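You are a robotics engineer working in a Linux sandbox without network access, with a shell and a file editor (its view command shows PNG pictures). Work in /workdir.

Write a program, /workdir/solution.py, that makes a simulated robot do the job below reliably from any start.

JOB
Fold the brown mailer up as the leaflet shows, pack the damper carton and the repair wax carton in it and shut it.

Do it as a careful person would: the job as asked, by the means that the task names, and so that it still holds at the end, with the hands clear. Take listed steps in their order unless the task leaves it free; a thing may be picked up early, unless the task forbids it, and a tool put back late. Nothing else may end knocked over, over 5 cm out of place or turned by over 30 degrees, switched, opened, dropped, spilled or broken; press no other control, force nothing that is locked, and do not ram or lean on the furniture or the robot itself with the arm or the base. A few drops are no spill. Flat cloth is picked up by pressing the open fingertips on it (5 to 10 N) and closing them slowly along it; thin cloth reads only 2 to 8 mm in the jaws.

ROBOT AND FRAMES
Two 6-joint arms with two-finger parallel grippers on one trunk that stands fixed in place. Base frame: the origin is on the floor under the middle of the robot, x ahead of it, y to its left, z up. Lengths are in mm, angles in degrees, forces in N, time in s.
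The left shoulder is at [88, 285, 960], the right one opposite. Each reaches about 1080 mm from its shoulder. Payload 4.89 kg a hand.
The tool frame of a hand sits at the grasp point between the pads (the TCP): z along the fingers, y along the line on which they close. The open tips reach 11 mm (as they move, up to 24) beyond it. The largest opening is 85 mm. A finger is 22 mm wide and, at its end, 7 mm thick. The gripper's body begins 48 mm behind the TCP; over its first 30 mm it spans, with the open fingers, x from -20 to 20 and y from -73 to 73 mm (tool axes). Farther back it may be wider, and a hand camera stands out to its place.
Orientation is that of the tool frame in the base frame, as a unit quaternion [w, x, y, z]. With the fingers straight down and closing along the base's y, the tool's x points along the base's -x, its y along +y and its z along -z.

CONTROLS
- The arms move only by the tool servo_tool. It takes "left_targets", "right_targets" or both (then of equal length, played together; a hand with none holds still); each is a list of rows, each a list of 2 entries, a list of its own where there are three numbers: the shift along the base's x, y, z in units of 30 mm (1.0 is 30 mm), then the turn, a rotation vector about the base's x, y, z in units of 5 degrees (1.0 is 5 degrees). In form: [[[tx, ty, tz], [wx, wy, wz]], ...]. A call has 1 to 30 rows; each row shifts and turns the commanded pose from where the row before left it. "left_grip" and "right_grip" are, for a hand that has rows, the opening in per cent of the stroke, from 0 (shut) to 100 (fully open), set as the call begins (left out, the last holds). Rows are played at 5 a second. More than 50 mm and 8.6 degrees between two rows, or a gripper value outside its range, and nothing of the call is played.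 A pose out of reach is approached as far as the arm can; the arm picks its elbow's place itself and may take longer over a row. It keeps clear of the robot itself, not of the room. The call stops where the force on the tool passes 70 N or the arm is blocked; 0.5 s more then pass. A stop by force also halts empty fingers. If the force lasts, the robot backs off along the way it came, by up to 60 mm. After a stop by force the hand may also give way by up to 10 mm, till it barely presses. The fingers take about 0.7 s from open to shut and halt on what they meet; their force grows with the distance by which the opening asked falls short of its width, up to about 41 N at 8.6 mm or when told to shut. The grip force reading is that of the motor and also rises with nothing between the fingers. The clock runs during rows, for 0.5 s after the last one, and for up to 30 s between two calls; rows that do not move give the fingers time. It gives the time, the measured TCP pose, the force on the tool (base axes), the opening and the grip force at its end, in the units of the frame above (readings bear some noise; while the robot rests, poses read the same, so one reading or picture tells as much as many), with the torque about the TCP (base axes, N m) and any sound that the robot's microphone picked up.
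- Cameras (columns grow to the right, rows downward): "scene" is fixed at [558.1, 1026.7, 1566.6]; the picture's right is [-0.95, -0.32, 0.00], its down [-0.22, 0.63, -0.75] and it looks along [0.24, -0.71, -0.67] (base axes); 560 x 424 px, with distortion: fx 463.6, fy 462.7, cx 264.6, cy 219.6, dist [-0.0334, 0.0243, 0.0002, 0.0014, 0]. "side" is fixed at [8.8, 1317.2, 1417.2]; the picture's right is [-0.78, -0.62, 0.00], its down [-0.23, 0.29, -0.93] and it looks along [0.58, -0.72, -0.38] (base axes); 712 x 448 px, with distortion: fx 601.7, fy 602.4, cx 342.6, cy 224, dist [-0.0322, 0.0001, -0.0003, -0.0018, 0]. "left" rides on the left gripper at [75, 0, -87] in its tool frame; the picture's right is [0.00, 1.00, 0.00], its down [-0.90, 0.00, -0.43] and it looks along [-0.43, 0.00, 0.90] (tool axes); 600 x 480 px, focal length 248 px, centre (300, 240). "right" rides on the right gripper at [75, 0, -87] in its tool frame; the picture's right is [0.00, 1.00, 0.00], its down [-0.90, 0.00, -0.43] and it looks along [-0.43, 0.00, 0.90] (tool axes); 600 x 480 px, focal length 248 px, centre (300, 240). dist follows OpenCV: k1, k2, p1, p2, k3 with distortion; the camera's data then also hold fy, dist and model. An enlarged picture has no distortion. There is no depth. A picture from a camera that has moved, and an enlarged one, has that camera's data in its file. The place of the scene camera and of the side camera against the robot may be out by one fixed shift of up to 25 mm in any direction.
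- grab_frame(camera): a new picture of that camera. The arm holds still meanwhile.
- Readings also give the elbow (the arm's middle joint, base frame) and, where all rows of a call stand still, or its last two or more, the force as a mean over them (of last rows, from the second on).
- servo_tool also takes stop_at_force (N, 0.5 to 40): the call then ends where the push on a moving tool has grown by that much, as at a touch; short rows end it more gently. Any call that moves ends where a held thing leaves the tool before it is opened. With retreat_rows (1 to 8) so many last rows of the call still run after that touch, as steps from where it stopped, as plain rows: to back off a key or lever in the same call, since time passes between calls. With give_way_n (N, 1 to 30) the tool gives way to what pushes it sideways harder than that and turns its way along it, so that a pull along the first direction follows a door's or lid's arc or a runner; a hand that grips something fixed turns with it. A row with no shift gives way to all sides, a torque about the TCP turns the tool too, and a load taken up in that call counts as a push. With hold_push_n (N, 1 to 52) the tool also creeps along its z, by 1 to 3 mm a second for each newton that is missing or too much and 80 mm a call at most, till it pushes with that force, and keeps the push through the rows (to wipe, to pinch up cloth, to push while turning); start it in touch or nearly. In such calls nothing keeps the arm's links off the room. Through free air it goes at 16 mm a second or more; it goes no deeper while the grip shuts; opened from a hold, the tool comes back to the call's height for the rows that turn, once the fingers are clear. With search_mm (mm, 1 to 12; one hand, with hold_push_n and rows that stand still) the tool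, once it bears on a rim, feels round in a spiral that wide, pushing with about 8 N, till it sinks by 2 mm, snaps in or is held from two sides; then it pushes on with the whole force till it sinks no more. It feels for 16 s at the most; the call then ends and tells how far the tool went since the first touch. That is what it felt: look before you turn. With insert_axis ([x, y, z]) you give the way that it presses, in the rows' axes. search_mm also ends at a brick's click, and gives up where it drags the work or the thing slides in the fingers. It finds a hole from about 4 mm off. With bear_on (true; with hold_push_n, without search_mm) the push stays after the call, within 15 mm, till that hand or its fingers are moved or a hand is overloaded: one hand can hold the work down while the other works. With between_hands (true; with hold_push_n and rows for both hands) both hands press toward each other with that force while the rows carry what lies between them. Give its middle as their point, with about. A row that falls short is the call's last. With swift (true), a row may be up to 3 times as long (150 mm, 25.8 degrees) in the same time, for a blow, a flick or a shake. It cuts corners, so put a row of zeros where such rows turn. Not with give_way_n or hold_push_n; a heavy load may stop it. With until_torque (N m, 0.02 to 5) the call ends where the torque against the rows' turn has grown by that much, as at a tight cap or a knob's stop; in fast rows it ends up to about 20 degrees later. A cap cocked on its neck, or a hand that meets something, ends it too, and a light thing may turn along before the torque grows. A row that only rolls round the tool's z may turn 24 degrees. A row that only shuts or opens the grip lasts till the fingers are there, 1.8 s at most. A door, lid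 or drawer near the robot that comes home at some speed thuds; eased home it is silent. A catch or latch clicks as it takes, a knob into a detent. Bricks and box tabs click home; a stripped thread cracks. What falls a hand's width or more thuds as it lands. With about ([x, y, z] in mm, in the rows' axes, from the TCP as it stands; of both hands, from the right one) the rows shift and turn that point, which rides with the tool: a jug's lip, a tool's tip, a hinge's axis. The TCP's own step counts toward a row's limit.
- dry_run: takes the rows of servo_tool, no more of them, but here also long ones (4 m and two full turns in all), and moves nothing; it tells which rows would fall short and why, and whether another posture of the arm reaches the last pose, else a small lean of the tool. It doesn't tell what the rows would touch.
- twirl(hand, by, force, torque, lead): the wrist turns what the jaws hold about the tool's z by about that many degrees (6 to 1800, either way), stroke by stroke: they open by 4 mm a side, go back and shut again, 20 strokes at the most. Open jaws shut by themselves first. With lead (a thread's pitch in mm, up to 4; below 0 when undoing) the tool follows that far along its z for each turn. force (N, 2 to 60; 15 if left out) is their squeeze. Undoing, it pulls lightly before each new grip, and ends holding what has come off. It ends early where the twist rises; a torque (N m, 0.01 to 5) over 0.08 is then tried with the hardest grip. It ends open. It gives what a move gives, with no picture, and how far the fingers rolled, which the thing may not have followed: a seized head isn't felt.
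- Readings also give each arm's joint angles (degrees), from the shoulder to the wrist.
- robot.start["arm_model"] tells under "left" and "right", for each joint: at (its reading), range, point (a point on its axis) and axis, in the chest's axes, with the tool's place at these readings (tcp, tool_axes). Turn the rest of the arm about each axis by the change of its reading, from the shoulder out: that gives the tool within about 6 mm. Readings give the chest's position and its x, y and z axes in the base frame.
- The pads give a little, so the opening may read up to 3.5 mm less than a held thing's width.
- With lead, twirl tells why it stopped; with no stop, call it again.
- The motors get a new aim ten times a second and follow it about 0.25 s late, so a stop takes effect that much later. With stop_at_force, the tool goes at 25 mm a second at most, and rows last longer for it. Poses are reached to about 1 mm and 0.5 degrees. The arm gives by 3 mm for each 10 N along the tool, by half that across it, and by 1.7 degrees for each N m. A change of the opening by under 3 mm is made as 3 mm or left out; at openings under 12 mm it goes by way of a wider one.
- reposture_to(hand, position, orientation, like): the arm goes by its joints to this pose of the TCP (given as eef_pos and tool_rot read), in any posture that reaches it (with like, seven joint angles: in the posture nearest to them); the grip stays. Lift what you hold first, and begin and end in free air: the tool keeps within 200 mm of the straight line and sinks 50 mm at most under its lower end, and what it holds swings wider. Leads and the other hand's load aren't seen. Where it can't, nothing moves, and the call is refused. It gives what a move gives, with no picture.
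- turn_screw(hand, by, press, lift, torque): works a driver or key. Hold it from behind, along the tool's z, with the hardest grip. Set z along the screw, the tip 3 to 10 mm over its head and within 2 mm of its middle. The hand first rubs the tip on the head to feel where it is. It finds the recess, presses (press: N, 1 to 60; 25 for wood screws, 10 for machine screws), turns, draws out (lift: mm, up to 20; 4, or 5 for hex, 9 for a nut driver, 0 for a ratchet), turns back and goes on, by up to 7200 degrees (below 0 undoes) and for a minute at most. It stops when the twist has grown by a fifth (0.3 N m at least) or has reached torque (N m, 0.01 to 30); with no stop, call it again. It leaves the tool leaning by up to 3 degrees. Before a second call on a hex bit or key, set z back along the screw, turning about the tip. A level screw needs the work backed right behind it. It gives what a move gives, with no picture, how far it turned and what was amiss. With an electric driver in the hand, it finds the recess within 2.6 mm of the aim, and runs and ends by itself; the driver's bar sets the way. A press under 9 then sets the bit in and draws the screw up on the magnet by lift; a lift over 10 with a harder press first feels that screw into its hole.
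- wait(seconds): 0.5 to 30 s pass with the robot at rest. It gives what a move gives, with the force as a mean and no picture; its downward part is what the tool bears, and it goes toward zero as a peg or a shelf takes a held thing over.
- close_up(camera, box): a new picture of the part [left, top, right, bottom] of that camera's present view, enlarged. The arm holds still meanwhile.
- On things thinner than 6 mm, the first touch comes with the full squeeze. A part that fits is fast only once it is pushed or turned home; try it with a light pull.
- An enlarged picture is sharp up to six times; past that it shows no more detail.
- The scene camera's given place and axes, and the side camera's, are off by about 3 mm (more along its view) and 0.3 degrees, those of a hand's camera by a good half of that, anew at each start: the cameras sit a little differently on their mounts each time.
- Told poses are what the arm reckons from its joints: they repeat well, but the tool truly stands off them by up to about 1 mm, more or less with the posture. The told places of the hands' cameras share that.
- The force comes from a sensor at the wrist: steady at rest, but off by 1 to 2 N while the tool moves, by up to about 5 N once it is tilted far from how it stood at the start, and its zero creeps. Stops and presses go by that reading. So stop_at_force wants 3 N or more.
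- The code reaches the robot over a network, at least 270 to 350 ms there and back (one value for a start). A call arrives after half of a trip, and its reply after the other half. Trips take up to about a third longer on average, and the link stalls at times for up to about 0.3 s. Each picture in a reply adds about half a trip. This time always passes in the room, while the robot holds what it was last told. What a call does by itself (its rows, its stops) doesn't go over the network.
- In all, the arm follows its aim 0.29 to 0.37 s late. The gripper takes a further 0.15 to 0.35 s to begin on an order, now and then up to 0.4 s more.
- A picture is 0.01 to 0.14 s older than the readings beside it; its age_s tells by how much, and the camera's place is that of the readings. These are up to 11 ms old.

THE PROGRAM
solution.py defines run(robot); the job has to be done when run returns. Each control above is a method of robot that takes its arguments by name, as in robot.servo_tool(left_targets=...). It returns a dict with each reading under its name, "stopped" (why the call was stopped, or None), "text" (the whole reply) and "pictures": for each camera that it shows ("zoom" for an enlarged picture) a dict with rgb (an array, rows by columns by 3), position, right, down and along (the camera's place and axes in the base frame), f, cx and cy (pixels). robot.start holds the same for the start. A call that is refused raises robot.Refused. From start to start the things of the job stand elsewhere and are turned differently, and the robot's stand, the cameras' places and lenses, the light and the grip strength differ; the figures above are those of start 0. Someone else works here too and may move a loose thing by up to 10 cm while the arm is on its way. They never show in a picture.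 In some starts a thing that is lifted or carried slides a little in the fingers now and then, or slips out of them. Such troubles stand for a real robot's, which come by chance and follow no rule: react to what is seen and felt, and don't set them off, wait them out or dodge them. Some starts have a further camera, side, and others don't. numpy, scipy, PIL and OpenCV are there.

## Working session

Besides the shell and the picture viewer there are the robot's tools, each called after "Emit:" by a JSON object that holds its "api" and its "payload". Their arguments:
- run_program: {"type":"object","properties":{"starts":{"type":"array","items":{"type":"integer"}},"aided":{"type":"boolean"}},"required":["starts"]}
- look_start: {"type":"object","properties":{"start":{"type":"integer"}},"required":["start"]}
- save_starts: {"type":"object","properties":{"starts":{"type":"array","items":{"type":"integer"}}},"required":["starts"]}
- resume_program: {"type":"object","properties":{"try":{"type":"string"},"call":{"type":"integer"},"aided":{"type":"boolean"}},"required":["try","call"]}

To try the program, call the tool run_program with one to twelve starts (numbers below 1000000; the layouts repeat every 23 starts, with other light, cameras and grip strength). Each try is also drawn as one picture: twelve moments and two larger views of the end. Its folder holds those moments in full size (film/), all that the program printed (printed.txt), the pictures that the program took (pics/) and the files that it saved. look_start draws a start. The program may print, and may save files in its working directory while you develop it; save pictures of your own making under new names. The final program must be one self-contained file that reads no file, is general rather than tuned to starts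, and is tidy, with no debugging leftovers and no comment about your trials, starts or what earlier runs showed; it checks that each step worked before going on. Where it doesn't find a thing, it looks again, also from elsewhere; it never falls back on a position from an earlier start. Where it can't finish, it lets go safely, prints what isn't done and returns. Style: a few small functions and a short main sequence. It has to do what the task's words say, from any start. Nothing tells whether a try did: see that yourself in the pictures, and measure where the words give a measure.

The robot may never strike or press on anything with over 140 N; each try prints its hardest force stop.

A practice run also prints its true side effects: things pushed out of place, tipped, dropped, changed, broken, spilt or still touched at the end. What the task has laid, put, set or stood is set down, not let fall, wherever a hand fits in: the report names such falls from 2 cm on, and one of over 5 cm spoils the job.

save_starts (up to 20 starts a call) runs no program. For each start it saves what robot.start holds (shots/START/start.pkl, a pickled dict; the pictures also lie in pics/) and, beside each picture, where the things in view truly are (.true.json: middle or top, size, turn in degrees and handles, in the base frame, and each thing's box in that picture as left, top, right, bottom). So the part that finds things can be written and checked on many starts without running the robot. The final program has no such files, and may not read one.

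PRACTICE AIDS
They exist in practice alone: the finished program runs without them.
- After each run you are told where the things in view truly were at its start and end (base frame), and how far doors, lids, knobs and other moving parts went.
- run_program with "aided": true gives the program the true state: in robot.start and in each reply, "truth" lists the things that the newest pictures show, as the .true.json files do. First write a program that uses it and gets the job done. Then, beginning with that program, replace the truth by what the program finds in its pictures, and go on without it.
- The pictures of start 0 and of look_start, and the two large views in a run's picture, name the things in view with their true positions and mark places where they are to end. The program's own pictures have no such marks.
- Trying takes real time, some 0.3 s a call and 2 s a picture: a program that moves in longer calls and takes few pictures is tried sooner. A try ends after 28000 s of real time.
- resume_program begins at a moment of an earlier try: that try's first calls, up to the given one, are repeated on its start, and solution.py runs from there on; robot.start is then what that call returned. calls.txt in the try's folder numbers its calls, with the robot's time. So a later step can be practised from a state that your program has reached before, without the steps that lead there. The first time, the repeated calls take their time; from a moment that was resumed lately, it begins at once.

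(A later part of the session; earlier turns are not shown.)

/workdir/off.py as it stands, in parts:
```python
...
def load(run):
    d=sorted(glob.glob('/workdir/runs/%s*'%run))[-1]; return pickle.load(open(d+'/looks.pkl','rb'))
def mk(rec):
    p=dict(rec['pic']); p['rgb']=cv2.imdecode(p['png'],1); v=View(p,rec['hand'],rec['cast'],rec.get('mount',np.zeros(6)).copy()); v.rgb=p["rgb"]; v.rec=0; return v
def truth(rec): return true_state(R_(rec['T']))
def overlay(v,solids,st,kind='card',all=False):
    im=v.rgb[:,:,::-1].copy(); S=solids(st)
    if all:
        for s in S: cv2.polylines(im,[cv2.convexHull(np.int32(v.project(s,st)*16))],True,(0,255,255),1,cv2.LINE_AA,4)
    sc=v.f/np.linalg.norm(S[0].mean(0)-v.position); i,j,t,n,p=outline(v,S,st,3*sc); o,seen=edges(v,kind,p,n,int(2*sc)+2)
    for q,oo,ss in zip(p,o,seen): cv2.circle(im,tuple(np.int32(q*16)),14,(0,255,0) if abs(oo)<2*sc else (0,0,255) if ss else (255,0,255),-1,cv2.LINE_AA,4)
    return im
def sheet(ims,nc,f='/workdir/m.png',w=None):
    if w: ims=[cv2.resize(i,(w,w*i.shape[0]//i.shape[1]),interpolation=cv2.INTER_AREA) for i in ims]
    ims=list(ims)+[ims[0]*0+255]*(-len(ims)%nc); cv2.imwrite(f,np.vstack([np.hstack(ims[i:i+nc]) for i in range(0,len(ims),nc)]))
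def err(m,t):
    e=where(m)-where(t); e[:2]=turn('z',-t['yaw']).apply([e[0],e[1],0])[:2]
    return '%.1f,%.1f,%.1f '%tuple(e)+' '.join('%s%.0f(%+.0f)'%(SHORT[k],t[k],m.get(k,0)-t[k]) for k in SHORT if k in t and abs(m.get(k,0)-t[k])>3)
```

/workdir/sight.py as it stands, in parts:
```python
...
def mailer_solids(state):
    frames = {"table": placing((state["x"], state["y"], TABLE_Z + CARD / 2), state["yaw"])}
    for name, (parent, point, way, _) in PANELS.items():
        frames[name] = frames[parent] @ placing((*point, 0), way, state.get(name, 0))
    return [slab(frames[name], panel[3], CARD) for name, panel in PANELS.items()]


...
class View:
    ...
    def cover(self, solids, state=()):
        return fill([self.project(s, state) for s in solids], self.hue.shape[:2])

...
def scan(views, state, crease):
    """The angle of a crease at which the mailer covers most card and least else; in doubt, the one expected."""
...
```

Emit:
{"api": "run_program", "payload": {"starts": [1,7,10,13,14,15,18,22], "aided": true}}

```text
start 1: the program ran to its end; ended at 816 s after 334 calls; force stops 0; side effects: none; picture: runs/055_start1/film.png
truly, at the start (base frame, mm): brown mailer middle [758.0, 210.0, 741.0], turned -114.0 degrees; damper carton middle [665.0, -166.0, 761.0], turned -60.0 degrees; brown mailer inside top [762.0, 208.0, 743.0], turned -114.0 degrees; repair wax carton middle [734.0, -126.0, 760.0], turned -60.0 degrees; spares board middle [693.0, -150.0, 746.0], turned -60.0 degrees; brown mailer left front ear middle [726.0, 350.0, 741.0], turned to -0.0 degrees (shut 90.0, open 0.0); brown mailer front wall middle [678.0, 246.0, 741.0], turned to 0.0 degrees (shut 90.0, open 0.0); brown mailer left outer wall middle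 [809.0, 324.0, 741.0], turned to -0.0 degrees (shut 90.0, open 0.0); brown mailer left wall top middle [824.0, 356.0, 741.0], turned to 0.0 degrees (shut 90.0, open 0.0); brown mailer left inner wall middle [838.0, 387.0, 741.0], turned to 0.0 degrees (shut 90.0, open 0.0); brown mailer right inner wall middle [679.0, 33.0, 741.0], turned to 0.0 degrees (shut 90.0, open 0.0); brown mailer right wall top middle [693.0, 64.0, 741.0], turned to 0.0 degrees (shut 90.0, open 0.0); brown mailer right back ear middle [791.0, 70.0, 741.0], turned to 0.0 degrees (shut 90.0, open 0.0); brown mailer right outer wall middle [707.0, 96.0, 741.0], turned to -0.0 degrees (shut 90.0, open 0.0); brown mailer left back ear middle [884.0, 280.0, 741.0], turned to 0.0 degrees (shut 90.0, open 0.0); brown mailer right front ear middle [632.0, 140.0, 741.0], turned to -0.0 degrees (shut 90.0, open 0.0)
truly, at the end (base frame, mm): brown mailer middle [666.0, 179.0, 741.0], turned -90.0 degrees; damper carton middle [695.0, 178.0, 752.0], turned -91.0 degrees; brown mailer inside top [670.0, 179.0, 743.0], turned -90.0 degrees; repair wax carton middle [649.0, 178.0, 751.0], turned -90.0 degrees; brown mailer right wall top middle [666.0, 89.0, 805.0], turned to 81.2 degrees (shut 90.0, open 0.0); brown mailer left wall top middle [665.0, 270.0, 805.0], turned to 81.1 degrees (shut 90.0, open 0.0); brown mailer right lid wing middle [667.0, 99.0, 779.0], turned to 92.6 degrees (shut 90.0, open 0.0); brown mailer right outer wall middle [666.0, 86.0, 773.0], turned to 89.6 degrees (shut 90.0, open 0.0); brown mailer left lid wing middle [666.0, 261.0, 779.0], turned to 90.8 degrees (shut 90.0, open 0.0); brown mailer left outer wall middle [665.0, 273.0, 773.0], turned to 89.6 degrees (shut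 90.0, open 0.0); brown mailer right inner wall middle [666.0, 93.0, 775.0], turned to 98.0 degrees (shut 90.0, open 0.0); brown mailer right front ear middle [635.0, 89.0, 772.0], turned to 89.5 degrees (shut 90.0, open 0.0); brown mailer left inner wall middle [665.0, 266.0, 775.0], turned to 98.2 degrees (shut 90.0, open 0.0); brown mailer left front ear middle [633.0, 269.0, 772.0], turned to 89.5 degrees (shut 90.0, open 0.0); brown mailer right back ear middle [697.0, 90.0, 771.0], turned to 89.5 degrees (shut 90.0, open 0.0); brown mailer left back ear middle [696.0, 270.0, 771.0], turned to 89.5 degrees (shut 90.0, open 0.0)
truly, parts that move: brown mailer left front ear turns from 90 (shut) to 0 (open) degrees: -0 at the start, -38.7 to 117.3 on the way, 89.5 at the end; brown mailer front wall turns from 90 (shut) to 0 (open) degrees: 0 at the start, -12.3 to 149.9 on the way, 89.3 at the end; brown mailer left outer wall turns from 90 (shut) to 0 (open) degrees: -0 at the start, -0 to 90.3 on the way, 89.6 at the end; brown mailer left wall top turns from 90 (shut) to 0 (open) degrees: 0 at the start, 0 to 98.9 on the way, 81.1 at the end; brown mailer left inner wall turns from 90 (shut) to 0 (open) degrees: 0 at the start, 0 to 108 on the way, 98.2 at the end; brown mailer right inner wall turns from 90 (shut) to 0 (open) degrees: 0 at the start, 0 to 107.5 on the way, 98 at the end; brown mailer right wall top turns from 90 (shut) to 0 (open) degrees: 0 at the start, 0 to 99.4 on the way, 81.2 at the end; brown mailer right back ear turns from 90 (shut) to 0 (open) degrees: 0 at the start, -78.5 to 123.7 on the way, 89.5 at the end

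start 7: the program ran to its end; ended at 787 s after 328 calls; force stops 0; side effects: none; picture: runs/055_start7/film.png
truly, at the start (base frame, mm): brown mailer middle [775.0, 204.0, 741.0], turned -126.0 degrees; damper carton middle [780.0, -50.0, 761.0], turned 143.0 degrees; brown mailer inside top [778.0, 202.0, 743.0], turned -126.0 degrees; repair wax carton middle [732.0, -114.0, 760.0], turned 143.0 degrees; brown mailer front wall middle [704.0, 255.0, 741.0], turned to 0.0 degrees (shut 90.0, open 0.0); brown mailer right inner wall middle [662.0, 46.0, 741.0], turned to 0.0 degrees (shut 90.0, open 0.0); spares board middle [761.0, -75.0, 746.0], turned 143.0 degrees; brown mailer right front ear middle [638.0, 161.0, 741.0], turned to -0.0 degrees (shut 90.0, open 0.0); brown mailer right wall top middle [682.0, 74.0, 741.0], turned to 0.0 degrees (shut 90.0, open 0.0); brown mailer left front ear middle [772.0, 348.0, 741.0], turned to -0.0 degrees (shut 90.0, open 0.0); brown mailer right outer wall middle [702.0, 102.0, 741.0], turned to -0.0 degrees (shut 90.0, open 0.0); brown mailer right back ear middle [779.0, 60.0, 741.0], turned to 0.0 degrees (shut 90.0, open 0.0); brown mailer left outer wall middle [848.0, 305.0, 741.0], turned to -0.0 degrees (shut 90.0, open 0.0); brown mailer left wall top middle [868.0, 334.0, 741.0], turned to 0.0 degrees (shut 90.0, open 0.0); brown mailer right lid wing middle [856.0, 16.0, 741.0], turned to 0.0 degrees (shut 90.0, open 0.0)
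truly, at the end (base frame, mm): brown mailer middle [664.0, 236.0, 741.0], turned -89.0 degrees; damper carton middle [694.0, 237.0, 752.0], turned 89.0 degrees; brown mailer inside top [668.0, 236.0, 743.0], turned -89.0 degrees; repair wax carton middle [648.0, 233.0, 751.0], turned 91.0 degrees; brown mailer right wall top middle [665.0, 145.0, 805.0], turned to 80.7 degrees (shut 90.0, open 0.0); brown mailer left wall top middle [664.0, 326.0, 805.0], turned to 80.8 degrees (shut 90.0, open 0.0); brown mailer right lid wing middle [666.0, 153.0, 780.0], turned to 89.0 degrees (shut 90.0, open 0.0); brown mailer left lid wing middle [664.0, 317.0, 780.0], turned to 91.4 degrees (shut 90.0, open 0.0); brown mailer right outer wall middle [665.0, 142.0, 773.0], turned to 89.6 degrees (shut 90.0, open 0.0); brown mailer left outer wall middle [664.0, 329.0, 773.0], turned to 89.6 degrees (shut 90.0, open 0.0); brown mailer right inner wall middle [665.0, 149.0, 775.0], turned to 98.6 degrees (shut 90.0, open 0.0); brown mailer left inner wall middle [664.0, 322.0, 775.0], turned to 98.4 degrees (shut 90.0, open 0.0); brown mailer right front ear middle [633.0, 145.0, 772.0], turned to 89.5 degrees (shut 90.0, open 0.0); brown mailer left front ear middle [632.0, 325.0, 772.0], turned to 89.5 degrees (shut 90.0, open 0.0); brown mailer left back ear middle [694.0, 326.0, 771.0], turned to 89.5 degrees (shut 90.0, open 0.0); brown mailer right back ear middle [696.0, 146.0, 771.0], turned to 89.5 degrees (shut 90.0, open 0.0)
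truly, parts that move: brown mailer front wall turns from 90 (shut) to 0 (open) degrees: 0 at the start, -11.3 to 148.4 on the way, 89.3 at the end; brown mailer right inner wall turns from 90 (shut) to 0 (open) degrees: 0 at the start, 0 to 109.9 on the way, 98.6 at the end; brown mailer right front ear turns from 90 (shut) to 0 (open) degrees: -0 at the start, -32.8 to 116.3 on the way, 89.5 at the end; brown mailer right wall top turns from 90 (shut) to 0 (open) degrees: 0 at the start, 0 to 98.9 on the way, 80.7 at the end; brown mailer left front ear turns from 90 (shut) to 0 (open) degrees: -0 at the start, -32.8 to 116.7 on the way, 89.5 at the end; brown mailer right outer wall turns from 90 (shut) to 0 (open) degrees: -0 at the start, -0 to 90.3 on the way, 89.6 at the end; brown mailer right back ear turns from 90 (shut) to 0 (open) degrees: 0 at the start, -78.9 to 123.6 on the way, 89.5 at the end; brown mailer left outer wall turns from 90 (shut) to 0 (open) degrees: -0 at the start, -0 to 90.3 on the way, 89.6 at the end

start 10: the program ran to its end; ended at 814 s after 330 calls; force stops 0; side effects: none; picture: runs/055_start10/film.png
truly, at the start (base frame, mm): brown mailer middle [759.0, 68.0, 741.0], turned -76.0 degrees; damper carton middle [779.0, -310.0, 761.0], turned 54.0 degrees; brown mailer inside top [763.0, 69.0, 743.0], turned -76.0 degrees; repair wax carton middle [714.0, -263.0, 760.0], turned 54.0 degrees; brown mailer left front ear middle [647.0, 159.0, 741.0], turned to -0.0 degrees (shut 90.0, open 0.0); brown mailer left inner wall middle [712.0, 256.0, 741.0], turned to 0.0 degrees (shut 90.0, open 0.0); brown mailer left wall top middle [720.0, 223.0, 741.0], turned to 0.0 degrees (shut 90.0, open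 0.0); brown mailer left outer wall middle [729.0, 189.0, 741.0], turned to -0.0 degrees (shut 90.0, open 0.0); brown mailer front wall middle [674.0, 47.0, 741.0], turned to 0.0 degrees (shut 90.0, open 0.0); brown mailer left back ear middle [815.0, 201.0, 741.0], turned to 0.0 degrees (shut 90.0, open 0.0); spares board middle [753.0, -291.0, 746.0], turned 54.0 degrees; brown mailer back wall middle [845.0, 89.0, 741.0], turned to -0.0 degrees (shut 90.0, open 0.0); brown mailer right front ear middle [703.0, -65.0, 741.0], turned to -0.0 degrees (shut 90.0, open 0.0); brown mailer left lid wing middle [903.0, 212.0, 741.0], turned to 0.0 degrees (shut 90.0, open 0.0); brown mailer right outer wall middle [789.0, -53.0, 741.0], turned to -0.0 degrees (shut 90.0, open 0.0); brown mailer lid middle [928.0, 110.0, 741.0], turned to -0.0 degrees (shut 90.0, open 0.0)
truly, at the end (base frame, mm): brown mailer middle [711.0, 179.0, 741.0], turned -90.0 degrees; damper carton middle [741.0, 179.0, 752.0], turned 89.0 degrees; brown mailer inside top [715.0, 179.0, 743.0], turned -90.0 degrees; repair wax carton middle [693.0, 177.0, 751.0], turned 90.0 degrees; brown mailer left wall top middle [711.0, 269.0, 805.0], turned to 80.7 degrees (shut 90.0, open 0.0); brown mailer right wall top middle [711.0, 89.0, 805.0], turned to 80.5 degrees (shut 90.0, open 0.0); brown mailer left lid wing middle [712.0, 260.0, 779.0], turned to 90.7 degrees (shut 90.0, open 0.0); brown mailer right lid wing middle [712.0, 97.0, 779.0], turned to 91.2 degrees (shut 90.0, open 0.0); brown mailer left outer wall middle [711.0, 272.0, 773.0], turned to 89.6 degrees (shut 90.0, open 0.0); brown mailer right outer wall middle [711.0, 85.0, 773.0], turned to 89.6 degrees (shut 90.0, open 0.0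); brown mailer left inner wall middle [711.0, 265.0, 775.0], turned to 98.6 degrees (shut 90.0, open 0.0); brown mailer right inner wall middle [711.0, 92.0, 775.0], turned to 98.7 degrees (shut 90.0, open 0.0); brown mailer left front ear middle [679.0, 269.0, 772.0], turned to 89.5 degrees (shut 90.0, open 0.0); brown mailer right front ear middle [679.0, 89.0, 772.0], turned to 89.5 degrees (shut 90.0, open 0.0); brown mailer left back ear middle [742.0, 269.0, 771.0], turned to 89.5 degrees (shut 90.0, open 0.0); brown mailer right back ear middle [742.0, 89.0, 771.0], turned to 89.5 degrees (shut 90.0, open 0.0)
truly, parts that move: brown mailer left front ear turns from 90 (shut) to 0 (open) degrees: -0 at the start, -36.9 to 115.7 on the way, 89.5 at the end; brown mailer left inner wall turns from 90 (shut) to 0 (open) degrees: 0 at the start, 0 to 108 on the way, 98.6 at the end; brown mailer left wall top turns from 90 (shut) to 0 (open) degrees: 0 at the start, 0 to 98.8 on the way, 80.7 at the end; brown mailer left outer wall turns from 90 (shut) to 0 (open) degrees: -0 at the start, -0 to 90.3 on the way, 89.6 at the end; brown mailer front wall turns from 90 (shut) to 0 (open) degrees: 0 at the start, -10 to 149.2 on the way, 89.3 at the end; brown mailer left back ear turns from 90 (shut) to 0 (open) degrees: 0 at the start, -75.7 to 116.9 on the way, 89.5 at the end; brown mailer back wall turns from 90 (shut) to 0 (open) degrees: -0 at the start, -0.4 to 161.3 on the way, 91.1 at the end; brown mailer right front ear turns from 90 (shut) to 0 (open) degrees: -0 at the start, -36.9 to 116 on the way, 89.5 at the end
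A snag, trying to pack the damper carton: stopped in row 4 (right hand): the held thing left the tool; the commanded pose is now the measured one

start 13: the program ran to its end; ended at 804 s after 321 calls; force stops 0; side effects: none; picture: runs/055_start13/film.png
truly, at the start (base frame, mm): brown mailer middle [729.0, 207.0, 741.0], turned -86.0 degrees; damper carton middle [871.0, -185.0, 761.0], turned 66.0 degrees; brown mailer inside top [733.0, 207.0, 743.0], turned -86.0 degrees; repair wax carton middle [798.0, -152.0, 760.0], turned 66.0 degrees; brown mailer left inner wall middle [717.0, 400.0, 741.0], turned to 0.0 degrees (shut 90.0, open 0.0); brown mailer left wall top middle [719.0, 366.0, 741.0], turned to 0.0 degrees (shut 90.0, open 0.0); brown mailer left outer wall middle [721.0, 331.0, 741.0], turned to -0.0 degrees (shut 90.0, open 0.0); brown mailer left front ear middle [636.0, 316.0, 741.0], turned to -0.0 degrees (shut 90.0, open 0.0); brown mailer left back ear middle [809.0, 327.0, 741.0], turned to 0.0 degrees (shut 90.0, open 0.0); brown mailer front wall middle [642.0, 201.0, 741.0], turned to -0.0 degrees (shut 90.0, open 0.0); brown mailer back wall middle [817.0, 212.0, 741.0], turned to -0.0 degrees (shut 90.0, open 0.0); brown mailer left lid wing middle [897.0, 323.0, 741.0], turned to 0.0 degrees (shut 90.0, open 0.0); brown mailer lid middle [904.0, 218.0, 741.0], turned to -0.0 degrees (shut 90.0, open 0.0)
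truly, at the end (base frame, mm): brown mailer middle [714.0, 187.0, 741.0], turned -90.0 degrees; damper carton middle [744.0, 187.0, 752.0], turned 90.0 degrees; brown mailer inside top [718.0, 187.0, 743.0], turned -90.0 degrees; repair wax carton middle [698.0, 184.0, 751.0], turned 90.0 degrees; brown mailer left lid wing middle [783.0, 292.0, 858.0], turned to 0.0 degrees (shut 90.0, open 0.0); brown mailer right lid wing middle [761.0, 106.0, 864.0], turned to 93.7 degrees (shut 90.0, open 0.0); brown mailer tuck flap middle [801.0, 187.0, 939.0], turned to 0.3 degrees (shut 90.0, open 0.0); brown mailer left wall top middle [714.0, 277.0, 805.0], turned to 81.1 degrees (shut 90.0, open 0.0); brown mailer right wall top middle [714.0, 96.0, 805.0], turned to 80.9 degrees (shut 90.0, open 0.0); brown mailer lid middle [783.0, 187.0, 858.0], turned to -12.4 degrees (shut 90.0, open 0.0); brown mailer left outer wall middle [714.0, 280.0, 773.0], turned to 89.6 degrees (shut 90.0, open 0.0); brown mailer right outer wall middle [714.0, 93.0, 773.0], turned to 89.6 degrees (shut 90.0, open 0.0); brown mailer left inner wall middle [714.0, 273.0, 775.0], turned to 98.1 degrees (shut 90.0, open 0.0); brown mailer right inner wall middle [714.0, 100.0, 775.0], turned to 98.3 degrees (shut 90.0, open 0.0); brown mailer left front ear middle [682.0, 277.0, 772.0], turned to 89.5 degrees (shut 90.0, open 0.0); brown mailer right front ear middle [682.0, 96.0, 772.0], turned to 89.5 degrees (shut 90.0, open 0.0)
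truly, parts that move: brown mailer left inner wall turns from 90 (shut) to 0 (open) degrees: 0 at the start, 0 to 107.6 on the way, 98.1 at the end; brown mailer left wall top turns from 90 (shut) to 0 (open) degrees: 0 at the start, 0 to 99.3 on the way, 81.1 at the end; brown mailer left outer wall turns from 90 (shut) to 0 (open) degrees: -0 at the start, -0 to 90.4 on the way, 89.6 at the end; brown mailer left front ear turns from 90 (shut) to 0 (open) degrees: -0 at the start, -27.9 to 119 on the way, 89.5 at the end; brown mailer left back ear turns from 90 (shut) to 0 (open) degrees: 0 at the start, -75.7 to 126.9 on the way, 89.5 at the end; brown mailer front wall turns from 90 (shut) to 0 (open) degrees: -0 at the start, -11 to 147.1 on the way, 89.5 at the end; brown mailer back wall turns from 90 (shut) to 0 (open) degrees: -0 at the start, -0.4 to 161 on the way, 89.5 at the end; brown mailer left lid wing turns from 90 (shut) to 0 (open) degrees: 0 at the start, 0 to 0 on the way, 0 at the end
The mailer is not folded, packed and shut: could not fold the right wing

start 14: the program ran to its end; ended at 818 s after 319 calls; force stops 0; side effects: none; picture: runs/055_start14/film.png
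truly, at the start (base frame, mm): brown mailer middle [751.0, 13.0, 741.0], turned -69.0 degrees; damper carton middle [786.0, -311.0, 761.0], turned -176.0 degrees; brown mailer inside top [755.0, 14.0, 743.0], turned -69.0 degrees; repair wax carton middle [792.0, -391.0, 760.0], turned -176.0 degrees; brown mailer left front ear middle [630.0, 90.0, 741.0], turned to -0.0 degrees (shut 90.0, open 0.0); brown mailer left wall top middle [695.0, 162.0, 741.0], turned to 0.0 degrees (shut 90.0, open 0.0); brown mailer left inner wall middle [683.0, 194.0, 741.0], turned to 0.0 degrees (shut 90.0, open 0.0); brown mailer left outer wall middle [707.0, 130.0, 741.0], turned to -0.0 degrees (shut 90.0, open 0.0); brown mailer front wall middle [669.0, -18.0, 741.0], turned to 0.0 degrees (shut 90.0, open 0.0); brown mailer left back ear middle [792.0, 151.0, 741.0], turned to 0.0 degrees (shut 90.0, open 0.0); brown mailer right front ear middle [711.0, -125.0, 741.0], turned to -0.0 degrees (shut 90.0, open 0.0); brown mailer back wall middle [834.0, 44.0, 741.0], turned to -0.0 degrees (shut 90.0, open 0.0); spares board middle [789.0, -343.0, 746.0], turned -176.0 degrees; brown mailer right outer wall middle [795.0, -104.0, 741.0], turned to -0.0 degrees (shut 90.0, open 0.0); brown mailer left lid wing middle [878.0, 173.0, 741.0], turned to 0.0 degrees (shut 90.0, open 0.0)
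truly, at the end (base frame, mm): brown mailer middle [665.0, 181.0, 741.0], turned -90.0 degrees; damper carton middle [694.0, 181.0, 752.0], turned -92.0 degrees; brown mailer inside top [669.0, 181.0, 743.0], turned -90.0 degrees; repair wax carton middle [646.0, 176.0, 751.0], turned -89.0 degrees; brown mailer left wall top middle [665.0, 271.0, 805.0], turned to 81.0 degrees (shut 90.0, open 0.0); brown mailer right wall top middle [665.0, 90.0, 805.0], turned to 80.5 degrees (shut 90.0, open 0.0); brown mailer left lid wing middle [666.0, 262.0, 779.0], turned to 91.9 degrees (shut 90.0, open 0.0); brown mailer left outer wall middle [665.0, 274.0, 773.0], turned to 89.6 degrees (shut 90.0, open 0.0); brown mailer right lid wing middle [666.0, 99.0, 779.0], turned to 90.4 degrees (shut 90.0, open 0.0); brown mailer left inner wall middle [665.0, 267.0, 775.0], turned to 98.3 degrees (shut 90.0, open 0.0); brown mailer right outer wall middle [665.0, 87.0, 773.0], turned to 89.6 degrees (shut 90.0, open 0.0); brown mailer left front ear middle [633.0, 271.0, 772.0], turned to 89.5 degrees (shut 90.0, open 0.0); brown mailer right inner wall middle [665.0, 94.0, 775.0], turned to 98.7 degrees (shut 90.0, open 0.0); brown mailer right front ear middle [634.0, 90.0, 772.0], turned to 89.5 degrees (shut 90.0, open 0.0); brown mailer left back ear middle [696.0, 271.0, 771.0], turned to 89.5 degrees (shut 90.0, open 0.0); brown mailer right back ear middle [696.0, 91.0, 771.0], turned to 89.5 degrees (shut 90.0, open 0.0)
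truly, parts that move: brown mailer left front ear turns from 90 (shut) to 0 (open) degrees: -0 at the start, -30.2 to 118 on the way, 89.5 at the end; brown mailer left wall top turns from 90 (shut) to 0 (open) degrees: 0 at the start, 0 to 99.3 on the way, 81 at the end; brown mailer left inner wall turns from 90 (shut) to 0 (open) degrees: 0 at the start, 0 to 109.9 on the way, 98.3 at the end; brown mailer left outer wall turns from 90 (shut) to 0 (open) degrees: -0 at the start, -0 to 90.4 on the way, 89.6 at the end; brown mailer front wall turns from 90 (shut) to 0 (open) degrees: 0 at the start, -10.9 to 147.8 on the way, 89.3 at the end; brown mailer left back ear turns from 90 (shut) to 0 (open) degrees: 0 at the start, -76.9 to 124.8 on the way, 89.5 at the end; brown mailer right front ear turns from 90 (shut) to 0 (open) degrees: -0 at the start, -30.2 to 114.6 on the way, 89.5 at the end; brown mailer back wall turns from 90 (shut) to 0 (open) degrees: -0 at the start, -0.6 to 161.2 on the way, 91.1 at the end

start 15: the program ran to its end; ended at 840 s after 342 calls; force stops 0; side effects: none; picture: runs/055_start15/film.png
truly, at the start (base frame, mm): brown mailer middle [769.0, 134.0, 741.0], turned -64.0 degrees; damper carton middle [803.0, -259.0, 761.0], turned -17.0 degrees; brown mailer inside top [773.0, 135.0, 743.0], turned -64.0 degrees; repair wax carton middle [826.0, -182.0, 760.0], turned -17.0 degrees; brown mailer left wall top middle [699.0, 277.0, 741.0], turned to 0.0 degrees (shut 90.0, open 0.0); brown mailer left outer wall middle [714.0, 246.0, 741.0], turned to -0.0 degrees (shut 90.0, open 0.0); brown mailer left inner wall middle [683.0, 307.0, 741.0], turned to 0.0 degrees (shut 90.0, open 0.0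); brown mailer left back ear middle [796.0, 275.0, 741.0], turned to 0.0 degrees (shut 90.0, open 0.0); brown mailer left front ear middle [641.0, 198.0, 741.0], turned to -0.0 degrees (shut 90.0, open 0.0); brown mailer left lid wing middle [879.0, 305.0, 741.0], turned to 0.0 degrees (shut 90.0, open 0.0); brown mailer back wall middle [848.0, 173.0, 741.0], turned to -0.0 degrees (shut 90.0, open 0.0); brown mailer front wall middle [691.0, 95.0, 741.0], turned to 0.0 degrees (shut 90.0, open 0.0); brown mailer lid middle [926.0, 211.0, 741.0], turned to -0.0 degrees (shut 90.0, open 0.0); brown mailer right outer wall middle [825.0, 21.0, 741.0], turned to -0.0 degrees (shut 90.0, open 0.0); brown mailer right back ear middle [898.0, 69.0, 741.0], turned to 0.0 degrees (shut 90.0, open 0.0); brown mailer right front ear middle [743.0, -8.0, 741.0], turned to -0.0 degrees (shut 90.0, open 0.0)
truly, at the end (base frame, mm): brown mailer middle [713.0, 182.0, 741.0], turned -89.0 degrees; damper carton middle [743.0, 182.0, 752.0], turned 91.0 degrees; brown mailer inside top [717.0, 182.0, 743.0], turned -89.0 degrees; repair wax carton middle [695.0, 178.0, 751.0], turned 91.0 degrees; brown mailer left wall top middle [712.0, 272.0, 805.0], turned to 81.1 degrees (shut 90.0, open 0.0); brown mailer right wall top middle [715.0, 91.0, 805.0], turned to 81.0 degrees (shut 90.0, open 0.0); brown mailer left lid wing middle [713.0, 263.0, 780.0], turned to 91.2 degrees (shut 90.0, open 0.0); brown mailer right lid wing middle [715.0, 100.0, 780.0], turned to 90.1 degrees (shut 90.0, open 0.0); brown mailer left outer wall middle [712.0, 275.0, 773.0], turned to 89.6 degrees (shut 90.0, open 0.0); brown mailer right outer wall middle [715.0, 88.0, 773.0], turned to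 89.6 degrees (shut 90.0, open 0.0); brown mailer left inner wall middle [712.0, 268.0, 775.0], turned to 98.2 degrees (shut 90.0, open 0.0); brown mailer right front ear middle [683.0, 91.0, 772.0], turned to 89.5 degrees (shut 90.0, open 0.0); brown mailer right inner wall middle [715.0, 95.0, 775.0], turned to 98.3 degrees (shut 90.0, open 0.0); brown mailer left front ear middle [681.0, 271.0, 772.0], turned to 89.5 degrees (shut 90.0, open 0.0); brown mailer left back ear middle [743.0, 272.0, 771.0], turned to 89.5 degrees (shut 90.0, open 0.0); brown mailer right back ear middle [745.0, 92.0, 771.0], turned to 89.5 degrees (shut 90.0, open 0.0)
truly, parts that move: brown mailer left wall top turns from 90 (shut) to 0 (open) degrees: 0 at the start, 0 to 99.2 on the way, 81.1 at the end; brown mailer left outer wall turns from 90 (shut) to 0 (open) degrees: -0 at the start, -0 to 90.3 on the way, 89.6 at the end; brown mailer left inner wall turns from 90 (shut) to 0 (open) degrees: 0 at the start, 0 to 107.9 on the way, 98.2 at the end; brown mailer left back ear turns from 90 (shut) to 0 (open) degrees: 0 at the start, -75 to 122.9 on the way, 89.5 at the end; brown mailer left front ear turns from 90 (shut) to 0 (open) degrees: -0 at the start, -35.8 to 116.6 on the way, 89.5 at the end; brown mailer left lid wing turns from 90 (shut) to 0 (open) degrees: 0 at the start, 0 to 157.8 on the way, 91.2 at the end; brown mailer back wall turns from 90 (shut) to 0 (open) degrees: -0 at the start, -0.5 to 161 on the way, 91.2 at the end; brown mailer front wall turns from 90 (shut) to 0 (open) degrees: 0 at the start, -11 to 149.1 on the way, 89.2 at the end
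A snag, trying to pack the repair wax carton: the carton no longer lies where it did

start 18: the program ran to its end; ended at 802 s after 325 calls; force stops 0; side effects: none; picture: runs/055_start18/film.png
truly, at the start (base frame, mm): brown mailer middle [750.0, 272.0, 741.0], turned -127.0 degrees; damper carton middle [896.0, -110.0, 761.0], turned 128.0 degrees; brown mailer inside top [754.0, 269.0, 743.0], turned -127.0 degrees; repair wax carton middle [833.0, -159.0, 760.0], turned 128.0 degrees; brown mailer front wall middle [681.0, 325.0, 741.0], turned to 0.0 degrees (shut 90.0, open 0.0); brown mailer left front ear middle [751.0, 416.0, 741.0], turned to -0.0 degrees (shut 90.0, open 0.0); brown mailer left outer wall middle [826.0, 371.0, 741.0], turned to -0.0 degrees (shut 90.0, open 0.0); brown mailer right front ear middle [612.0, 232.0, 741.0], turned to -0.0 degrees (shut 90.0, open 0.0); brown mailer left wall top middle [847.0, 399.0, 741.0], turned to 0.0 degrees (shut 90.0, open 0.0); brown mailer left inner wall middle [868.0, 427.0, 741.0], turned to 0.0 degrees (shut 90.0, open 0.0); brown mailer right outer wall middle [675.0, 172.0, 741.0], turned to -0.0 degrees (shut 90.0, open 0.0); brown mailer back wall middle [821.0, 219.0, 741.0], turned to -0.0 degrees (shut 90.0, open 0.0); brown mailer left back ear middle [889.0, 311.0, 741.0], turned to 0.0 degrees (shut 90.0, open 0.0); brown mailer right wall top middle [654.0, 144.0, 741.0], turned to 0.0 degrees (shut 90.0, open 0.0); brown mailer right inner wall middle [633.0, 117.0, 741.0], turned to 0.0 degrees (shut 90.0, open 0.0); brown mailer right back ear middle [750.0, 128.0, 741.0], turned to 0.0 degrees (shut 90.0, open 0.0)
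truly, at the end (base frame, mm): brown mailer middle [712.0, 180.0, 741.0], turned -89.0 degrees; damper carton middle [742.0, 181.0, 752.0], turned -88.0 degrees; brown mailer inside top [716.0, 180.0, 743.0], turned -89.0 degrees; repair wax carton middle [695.0, 180.0, 751.0], turned 92.0 degrees; brown mailer right wall top middle [713.0, 90.0, 805.0], turned to 82.0 degrees (shut 90.0, open 0.0); brown mailer left wall top middle [711.0, 270.0, 805.0], turned to 81.1 degrees (shut 90.0, open 0.0); brown mailer right lid wing middle [714.0, 99.0, 779.0], turned to 92.4 degrees (shut 90.0, open 0.0); brown mailer right outer wall middle [714.0, 86.0, 773.0], turned to 89.6 degrees (shut 90.0, open 0.0); brown mailer left lid wing middle [712.0, 262.0, 779.0], turned to 90.3 degrees (shut 90.0, open 0.0); brown mailer right front ear middle [682.0, 89.0, 772.0], turned to 89.5 degrees (shut 90.0, open 0.0); brown mailer left outer wall middle [711.0, 273.0, 773.0], turned to 89.6 degrees (shut 90.0, open 0.0); brown mailer right inner wall middle [713.0, 94.0, 774.0], turned to 97.2 degrees (shut 90.0, open 0.0); brown mailer left inner wall middle [711.0, 266.0, 775.0], turned to 98.1 degrees (shut 90.0, open 0.0); brown mailer left front ear middle [680.0, 270.0, 772.0], turned to 89.5 degrees (shut 90.0, open 0.0); brown mailer right back ear middle [744.0, 90.0, 771.0], turned to 89.5 degrees (shut 90.0, open 0.0); brown mailer left back ear middle [742.0, 270.0, 771.0], turned to 89.5 degrees (shut 90.0, open 0.0)
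truly, parts that move: brown mailer front wall turns from 90 (shut) to 0 (open) degrees: 0 at the start, -10.1 to 149.2 on the way, 89.3 at the end; brown mailer left front ear turns from 90 (shut) to 0 (open) degrees: -0 at the start, -36.2 to 113.8 on the way, 89.5 at the end; brown mailer left outer wall turns from 90 (shut) to 0 (open) degrees: -0 at the start, -0 to 90.2 on the way, 89.6 at the end; brown mailer right front ear turns from 90 (shut) to 0 (open) degrees: -0 at the start, -36.2 to 117 on the way, 89.5 at the end; brown mailer left wall top turns from 90 (shut) to 0 (open) degrees: 0 at the start, 0 to 98.7 on the way, 81.1 at the end; brown mailer left inner wall turns from 90 (shut) to 0 (open) degrees: 0 at the start, 0 to 108 on the way, 98.1 at the end; brown mailer right outer wall turns from 90 (shut) to 0 (open) degrees: -0 at the start, -0 to 90.4 on the way, 89.6 at the end; brown mailer back wall turns from 90 (shut) to 0 (open) degrees: -0 at the start, -0.4 to 161.2 on the way, 91.1 at the end

start 22: the program ran to its end; ended at 821 s after 335 calls; force stops 0; side effects: none; picture: runs/055_start22/film.png
truly, at the start (base frame, mm): brown mailer middle [765.0, 313.0, 741.0], turned -118.0 degrees; damper carton middle [776.0, -101.0, 761.0], turned 3.0 degrees; brown mailer inside top [769.0, 312.0, 743.0], turned -118.0 degrees; repair wax carton middle [771.0, -21.0, 760.0], turned 3.0 degrees; spares board middle [774.0, -69.0, 746.0], turned 3.0 degrees; brown mailer right inner wall middle [675.0, 141.0, 741.0], turned to 0.0 degrees (shut 90.0, open 0.0); brown mailer right front ear middle [635.0, 251.0, 741.0], turned to -0.0 degrees (shut 90.0, open 0.0); brown mailer front wall middle [687.0,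 354.0, 741.0], turned to 0.0 degrees (shut 90.0, open 0.0); brown mailer right wall top middle [691.0, 172.0, 741.0], turned to 0.0 degrees (shut 90.0, open 0.0); brown mailer left front ear middle [741.0, 455.0, 741.0], turned to -0.0 degrees (shut 90.0, open 0.0); brown mailer right outer wall middle [707.0, 203.0, 741.0], turned to -0.0 degrees (shut 90.0, open 0.0); brown mailer right back ear middle [789.0, 171.0, 741.0], turned to 0.0 degrees (shut 90.0, open 0.0); brown mailer right lid wing middle [871.0, 139.0, 741.0], turned to 0.0 degrees (shut 90.0, open 0.0); brown mailer left outer wall middle [823.0, 424.0, 741.0], turned to -0.0 degrees (shut 90.0, open 0.0); brown mailer left wall top middle [839.0, 455.0, 741.0], turned to 0.0 degrees (shut 90.0, open 0.0)
truly, at the end (base frame, mm): brown mailer middle [670.0, 234.0, 741.0], turned -90.0 degrees; damper carton middle [699.0, 235.0, 752.0], turned 88.0 degrees; brown mailer inside top [674.0, 234.0, 743.0], turned -90.0 degrees; repair wax carton middle [654.0, 232.0, 751.0], turned 89.0 degrees; brown mailer right lid wing middle [717.0, 153.0, 864.0], turned to 93.7 degrees (shut 90.0, open 0.0); brown mailer left lid wing middle [741.0, 339.0, 858.0], turned to 0.1 degrees (shut 90.0, open 0.0); brown mailer tuck flap middle [760.0, 234.0, 938.0], turned to 0.2 degrees (shut 90.0, open 0.0); brown mailer right wall top middle [669.0, 144.0, 805.0], turned to 80.5 degrees (shut 90.0, open 0.0); brown mailer left wall top middle [670.0, 324.0, 805.0], turned to 80.8 degrees (shut 90.0, open 0.0); brown mailer lid middle [740.0, 234.0, 858.0], turned to -13.3 degrees (shut 90.0, open 0.0); brown mailer right outer wall middle [669.0, 141.0, 773.0], turned to 89.6 degrees (shut 90.0, open 0.0);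 brown mailer left outer wall middle [670.0, 328.0, 773.0], turned to 89.6 degrees (shut 90.0, open 0.0); brown mailer right inner wall middle [669.0, 148.0, 775.0], turned to 98.7 degrees (shut 90.0, open 0.0); brown mailer right front ear middle [638.0, 144.0, 772.0], turned to 89.5 degrees (shut 90.0, open 0.0); brown mailer left inner wall middle [670.0, 321.0, 775.0], turned to 98.5 degrees (shut 90.0, open 0.0); brown mailer left front ear middle [639.0, 325.0, 772.0], turned to 89.5 degrees (shut 90.0, open 0.0)
truly, parts that move: brown mailer right inner wall turns from 90 (shut) to 0 (open) degrees: 0 at the start, 0 to 109.4 on the way, 98.7 at the end; brown mailer right front ear turns from 90 (shut) to 0 (open) degrees: -0 at the start, -32.6 to 116.1 on the way, 89.5 at the end; brown mailer front wall turns from 90 (shut) to 0 (open) degrees: 0 at the start, -10.4 to 148.3 on the way, 89.5 at the end; brown mailer right wall top turns from 90 (shut) to 0 (open) degrees: 0 at the start, 0 to 99.3 on the way, 80.5 at the end; brown mailer left front ear turns from 90 (shut) to 0 (open) degrees: -0 at the start, -32.6 to 116.8 on the way, 89.5 at the end; brown mailer right outer wall turns from 90 (shut) to 0 (open) degrees: -0 at the start, -0 to 90.3 on the way, 89.6 at the end; brown mailer right back ear turns from 90 (shut) to 0 (open) degrees: 0 at the start, -78.9 to 122 on the way, 89.5 at the end; brown mailer right lid wing turns from 90 (shut) to 0 (open) degrees: 0 at the start, -0.1 to 160.3 on the way, 93.7 at the end
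The mailer is not folded, packed and shut: could not fold the right wing
```

```bash
cd /workdir; python3 sum.py 055; for s in 13 22; do echo "--- $s"; grep -n '^#' runs/055_start$s/trace.txt | tail -12 | cut -c1-260; done; cat off.py
```

```text
== 055_start1 calls 332 looks 22 qmin 0.80 err [2.5 1.3 0.4] F32 clicks 4  dam(1,29,11)t0 rep(1,-17,10)t0 l91 tf88 llw91 rlw93 lwt81 rwt81
   53 fold_back_wa R(19,-42,54)w65F0,-3,-3  !stopped in row 2 (right hand): the held thing left the tool; the commanded pose is now the measured one
== 055_start10 calls 328 looks 22 qmin 0.80 err [2.3 1.5 0.5] F33 clicks 4  dam(0,30,11)t0 rep(2,-18,10)t0 l91 tf88 llw91 rlw91 lwt81 rwt80
A snag, trying to pack the damper carton: stopped in row 4 (right hand): the held thing left the tool; the commanded pose is now the measured one
   53 fold_back_wa L(-190,133,105)F1,-3,-1 R(21,-43,52)w64F-3,1,-3 M=3,0,1y-2t0 !stopped in row 2 (right hand): the held thing left the tool; the commanded pose is now the m
   202 pick R(1,0,59)w45 dam:3,0,21 y180 t0  !stopped in row 4 (right hand): the held thing left the tool; the commanded pose is now the measured one
== 055_start13 calls 321 looks 21 qmin 0.88 err [1.1 0.6 0.6] F33 clicks 4  dam(0,30,11)t0 rep(3,-16,10)t0 l-12 tf0 llw0 rlw94 lwt81 rwt81
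The mailer is not folded, packed and shut: could not fold the right wing
   37 lift_back_wa R(21,-59,44)w85 fw=-1 !stopped in row 2 (right hand): the held thing left the tool; the commanded pose is now the measured one
   53 fold_back_wa R(20,-43,55)w65F-3,-2,3 M=1,2,1y-2t0 !stopped in row 2 (right hand): the held thing left the tool; the commanded pose is now the measured one
== 055_start14 calls 317 looks 21 qmin 0.89 err [1.9 1.4 0.3] F35 clicks 4  dam(0,29,11)t0 rep(5,-19,10)t0 l91 tf88 llw92 rlw90 lwt81 rwt80
   38 lift_back_wa L(-106,242,128)F-2,-2,1 R(21,-59,43)w85 fw=-1 M=1,0,2y-1t0 !stopped in row 2 (right hand): the held thing left the tool; the commanded pose is now the mea
   54 fold_back_wa L(-190,133,106)F-1,-2,2 R(21,-43,54)w65F3,-2,2 M=1,2,1y-3t0 !stopped in row 2 (right hand): the held thing left the tool; the commanded pose is now the me
== 055_start15 calls 340 looks 23 qmin 0.82 err [1.4 1.5 0.6] F32 clicks 4  dam(1,30,11)t0 rep(4,-18,10)t0 l90 tf89 llw91 rlw90 lwt81 rwt81
A snag, trying to pack the repair wax carton: the carton no longer lies where it did
   37 lift_back_wa L(-106,242,128)F3,0,2 R(20,-59,43)w85 bw=23 fw=-1 M=1,2,10y-2t8 !stopped in row 2 (right hand): the held thing left the tool; the commanded pose is now th
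   53 fold_back_wa L(-190,132,102)F4,1,2 R(20,-42,53)w65F1,-1,-1 M=1,2,1y-2t0 !stopped in row 2 (right hand): the held thing left the tool; the commanded pose is now the mea
== 055_start18 calls 323 looks 22 qmin 0.81 err [3.  1.2 0.6] F34 clicks 4  dam(-0,30,11)t0 rep(-0,-17,10)t0 l91 tf88 llw90 rlw92 lwt81 rwt82
   52 fold_back_wa L(-189,133,104)F0,-2,-1 R(20,-42,55)w65 M=3,2,1y-2t0 !stopped in row 2 (right hand): the held thing left the tool; the commanded pose is now the measured 
== 055_start22 calls 335 looks 22 qmin 0.84 err [1.4 0.9 0.5] F32 clicks 4  dam(-1,29,11)t0 rep(2,-16,10)t0 l-13 tf0 llw0 rlw94 lwt81 rwt80
The mailer is not folded, packed and shut: could not fold the right wing
   38 lift_back_wa L(-106,241,129)F1,-3,1 R(19,-58,44)w85 fw=-1 M=2,1,2y-2t0 !stopped in row 2 (right hand): the held thing left the tool; the commanded pose is now the meas
   54 fold_back_wa L(-190,134,105)F1,-2,1 R(20,-42,55)w65F-1,0,2 bw=96 M=2,1,1y-3t0 !stopped in row 2 (right hand): the held thing left the tool; the commanded pose is now t
   260 twist_wing L(-94,-8,56)w70F0,-4,17 R(108,68,114)w45F-1,2,-1 dam:0,31,12 y179 t0 rep:3,-14,11 y180 t0 M=1,1,1y-0t0 !stopped in row 14 (left hand): the held thing left 
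   261 twist_wing L(-94,-7,55)w73F-1,-1,13 R(108,68,114)w45F-1,2,-2 lwt=81 !stopped in row 1 (left hand): the held thing left the tool; the commanded pose is now the measure
   264 twist_wing L(-95,-8,55)w70F-4,-4,18 R(99,49,120)w3F0,2,1 rep:3,-15,12 y179 t0 rlw=49 M=1,1,2y-1t0 !stopped in row 13 (left hand): the held thing left the tool; the co
== 055_start7 calls 326 looks 22 qmin 0.83 err [1.5 1.  0.7] F35 clicks 4  dam(-0,30,11)t0 rep(3,-16,10)t0 l91 tf89 llw91 rlw89 lwt81 rwt81
   38 lift_back_wa L(-106,241,128)F-2,3,-1 R(21,-59,45)w85 fw=-1 !stopped in row 2 (right hand): the held thing left the tool; the commanded pose is now the measured one
   54 fold_back_wa L(-191,131,101)F-2,3,-2 R(20,-42,55)w65  !stopped in row 2 (right hand): the held thing left the tool; the commanded pose is now the measured one
--- 13
245:# 224 look err 0.6,-0.1,-0.0 q0.94 fw89 bw89 l-11 lfe90(-8) lbe90(-6) low90 lwt81 liw98 rfe90(-7) rbe90 row90 rwt81 riw98
246:# 224 inbox damper (array([742., 184.,  90.]), 4) err 0.4,-1.6,1.5 y-0.4 t0
250:# 227 look err 0.7,-0.1,-0.0 q0.93 fw89 bw89 l-11 lfe90(-8) lbe90(-6) low90 lwt81 liw98 rfe90(-7) rbe90 row90 rwt81 riw98
251:# 227 inbox repair None 
254:# 229 repair [ 801. -149.   66.] err 3.1,2.6,-10.1 y0.1 t0
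263:# 237 look err 0.0,-0.0,-0.1 q0.90 fw89 bw89 l-11 lfe90(-8) lbe90(-6) low90 lwt81 liw98 rfe90(-7) rbe90 row90 rwt81 riw98
271:# 244 look err 0.4,-0.1,-0.0 q0.94 fw89 bw89 l-11 lfe90(-8) lbe90(-6) low90 lwt81 liw98 rfe90(-7) rbe90 row90 rwt81 riw98
272:# 244 inbox repair (array([695., 184.,  89.]), 7) err -0.7,1.7,4.2 y-1.0 t0
292:# 263 look err 0.5,0.3,-0.6 q0.93 fw90 bw90 l-11 lfe90(-8) lbe90(-6) low90 lwt81 liw98 rfe90(-7) rbe90 rlw91(-26) row90 rwt81 riw98
312:# 282 look err 0.7,-0.1,-0.3 q0.93 fw90 bw90 l-12 lfe90(-8) lbe90(-6) low90 lwt81 liw98 rfe90(-7) rbe90 rlw94(-21) row90 rwt81 riw98
331:# 300 look err 0.6,0.2,-0.5 q0.94 fw90 bw90 l-11 lfe90(-8) lbe90(-6) low90 lwt81 liw98 rfe90(-7) rbe90 rlw94(-30) row90 rwt81 riw98
351:# 319 look err 0.8,-0.3,-0.2 q0.92 fw90 bw90 l-12 lfe90(-8) lbe90(-6) low90 lwt81 liw98 rfe90(-7) rbe90 rlw94(-32) row90 rwt81 riw98
--- 22
256:# 234 look err -0.3,-0.6,-0.2 q0.89 fw89 bw89 l-11 lfe90(-7) lbe90(-4) low90(+3) lwt80 liw99 rfe90(-7) rbe90 row90 rwt80 riw99
257:# 234 inbox damper (array([695., 236.,  89.]), 3) err -0.4,0.6,0.7 y0.2 t0
261:# 237 look err -0.4,-0.6,-0.2 q0.89 fw89 bw89 l-11 lfe90(-7) lbe90(-4) low90(+3) lwt80 liw99 rfe90(-7) rbe90 row90 rwt80 riw99
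262:# 237 inbox repair None 
267:# 241 repair [773. -25.   2.] err 0.1,1.9,-7.4 y-0.5 t0
276:# 249 look err -1.4,-0.9,-0.2 q0.92 fw89 bw89 l-11 lfe90(-7) lbe90(-4) low90(+3) lwt80 liw99 rfe90(-7) rbe90 row90 rwt80 riw99
284:# 256 look err -0.6,-0.4,-0.2 q0.86 fw89 bw89 l-11 lfe90(-7) lbe90(-4) low90(+3) lwt80 liw99 rfe90(-7) rbe90 row90 rwt80 riw99
285:# 256 inbox repair (array([649., 234.,  90.]), 5) err -1.0,2.0,2.8 y0.1 t0
306:# 276 look err -0.0,-0.3,0.1 q0.87 fw89 bw90 l-12(-3) lfe90(-7) lbe90(-5) low90(+3) lwt81 liw99 rfe90(-7) rbe90 rlw92(-23) row90 rwt80 riw99
326:# 295 look err -0.1,-0.4,0.2 q0.89 fw90 bw90 l-12 lfe90(-7) lbe90(-4) low90(+3) lwt81 liw98 rfe90(-7) rbe90 rlw93(-25) row90 rwt80 riw99
346:# 314 look err -0.1,-0.5,0.3 q0.90 fw90 bw89 l-14 lfe90(-7) lbe90(-4) low90(+3) lwt81 liw98 rfe90(-7) rbe90 rlw93(-17) row90 rwt80 riw99
366:# 333 look err -0.3,-0.3,0.1 q0.84 fw90 bw89 l-13 lfe90(-7) lbe90(-4) low90(+3) lwt81 liw98 rfe90(-7) rbe90 rlw94(-16) row90 rwt80 riw99
"""offline replay of looks"""
import pickle,glob,sys,os,time
exec(''.join(open('/workdir/'+f).read() for f in('core.py','sight.py','steps.py','flow.py','dev.py')))
class R_:
    def __init__(s,T): s.T=T
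def load(run):
    d=sorted(glob.glob('/workdir/runs/%s*'%run))[-1]; return pickle.load(open(d+'/looks.pkl','rb'))
def mk(rec):
    p=dict(rec['pic']); p['rgb']=cv2.imdecode(p['png'],1); v=View(p,rec['hand'],rec['cast'],rec.get('mount',np.zeros(6)).copy()); v.rgb=p["rgb"]; v.rec=0; return v
def truth(rec): return true_state(R_(rec['T']))
def overlay(v,solids,st,kind='card',all=False):
    im=v.rgb[:,:,::-1].copy(); S=solids(st)
    if all:
        for s in S: cv2.polylines(im,[cv2.convexHull(np.int32(v.project(s,st)*16))],True,(0,255,255),1,cv2.LINE_AA,4)
    sc=v.f/np.linalg.norm(S[0].mean(0)-v.position); i,j,t,n,p=outline(v,S,st,3*sc); o,seen=edges(v,kind,p,n,int(2*sc)+2)
    for q,oo,ss in zip(p,o,seen): cv2.circle(im,tuple(np.int32(q*16)),14,(0,255,0) if abs(oo)<2*sc else (0,0,255) if ss else (255,0,255),-1,cv2.LINE_AA,4)
    return im
def sheet(ims,nc,f='/workdir/m.png',w=None):
    if w: ims=[cv2.resize(i,(w,w*i.shape[0]//i.shape[1]),interpolation=cv2.INTER_AREA) for i in ims]
    ims=list(ims)+[ims[0]*0+255]*(-len(ims)%nc); cv2.imwrite(f,np.vstack([np.hstack(ims[i:i+nc]) for i in range(0,len(ims),nc)]))
def err(m,t):
    e=where(m)-where(t); e[:2]=turn('z',-t['yaw']).apply([e[0],e[1],0])[:2]
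    return '%.1f,%.1f,%.1f '%tuple(e)+' '.join('%s%.0f(%+.0f)'%(SHORT[k],t[k],m.get(k,0)-t[k]) for k in SHORT if k in t and abs(m.get(k,0)-t[k])>3)
```

```bash
cd /workdir && cat > w1.py <<'E'
from off import *
import itertools
ims=[]
for run in('055_start13','055_start22'):
    REC,LOOKS=load(run); L=[l for l in LOOKS if ('wing',1) in l['worked']][0]
    vs=[mk(REC[i]) for i in L['views']]; t=truth(REC[L['views'][0]])
    print(run,err(L['out'][0],t), 'scan',scan(vs,{**L['state']},('wing',1)))
    for ang in range(114,20,-6):
        S=mailer_solids({**L['out'][0],('wing',1):ang}); print(ang,[int((v.cover(S)*v.kind['card']).sum()*(400/v.f)**2) for v in vs],end='; ')
    print()
    for v in vs: ims.append(overlay(v,mailer_solids,L['out'][0],all=True))
sheet(ims,2,w=700)
# all wing readings
for d in sorted(glob.glob('runs/05[235]_start*')):
    REC,LOOKS=pickle.load(open(d+'/looks.pkl','rb')); o=[]
    for l in LOOKS:
        for w in l['worked']:
            if isinstance(w,tuple) and w[0]=='wing': o.append('%s %.0f/%.0f'%(w[1],l['out'][0][w],truth(REC[l['views'][0]]).get(w,-1)))
    print(d[5:],o)
E
python3 w1.py
```

```text
055_start13 0.5,0.3,-0.6 lfe90(-8) lbe90(-6) rfe90(-7) rlw91(-26) scan 57
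114 [36197, 35657]; 108 [36519, 35644]; 102 [36801, 35639]; 96 [37022, 35633]; 90 [37211, 35630]; 84 [37395, 35579]; 78 [37553, 35580]; 72 [37687, 35580]; 66 [37781, 35580]; 60 [37830, 35589]; 54 [37789, 35592]; 48 [37703, 35024]; 42 [37585, 34465]; 36 [37427, 33898]; 30 [37249, 33357]; 24 [37026, 32843]; 
055_start22 -0.0,-0.3,0.1 l-12(-3) lfe90(-7) lbe90(-5) low90(+3) rfe90(-7) rlw92(-23) scan 75
114 [37382, 34329]; 108 [37679, 34329]; 102 [37947, 34308]; 96 [38143, 34308]; 90 [38301, 34308]; 84 [38433, 34308]; 78 [38546, 34299]; 72 [38643, 34243]; 66 [38668, 34243]; 60 [38661, 34243]; 54 [38579, 34154]; 48 [38455, 33565]; 42 [38295, 32992]; 36 [38081, 32421]; 30 [37855, 31891]; 24 [37624, 31386]; 
052_start0 ['1 92/91', '-1 93/91']
052_start12 ['1 97/94', '-1 93/92']
052_start16 ['1 80/92', '-1 90/91']
052_start2 ['1 95/92', '-1 92/91']
053_start3 ['1 92/91', '-1 95/92']
053_start4 ['1 94/91', '-1 90/92']
053_start5 ['1 94/92', '-1 91/91']
053_start6 ['1 91/91', '-1 93/92', '-1 92/92', '-1 93/92', '-1 47/92', '-1 35/92']
053_start8 ['1 94/92', '-1 97/92']
053_start9 []
055_start1 ['1 97/93', '-1 95/91']
055_start10 ['1 95/91', '-1 95/91']
055_start13 ['1 65/91', '1 73/94', '1 64/94', '1 62/94']
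055_start14 ['1 92/90', '-1 95/92']
055_start15 ['1 92/90', '-1 95/91']
055_start18 ['1 96/92', '-1 92/90']
055_start22 ['1 69/92', '1 68/93', '1 76/93', '1 78/94']
055_start7 ['1 86/88', '-1 92/91']
```

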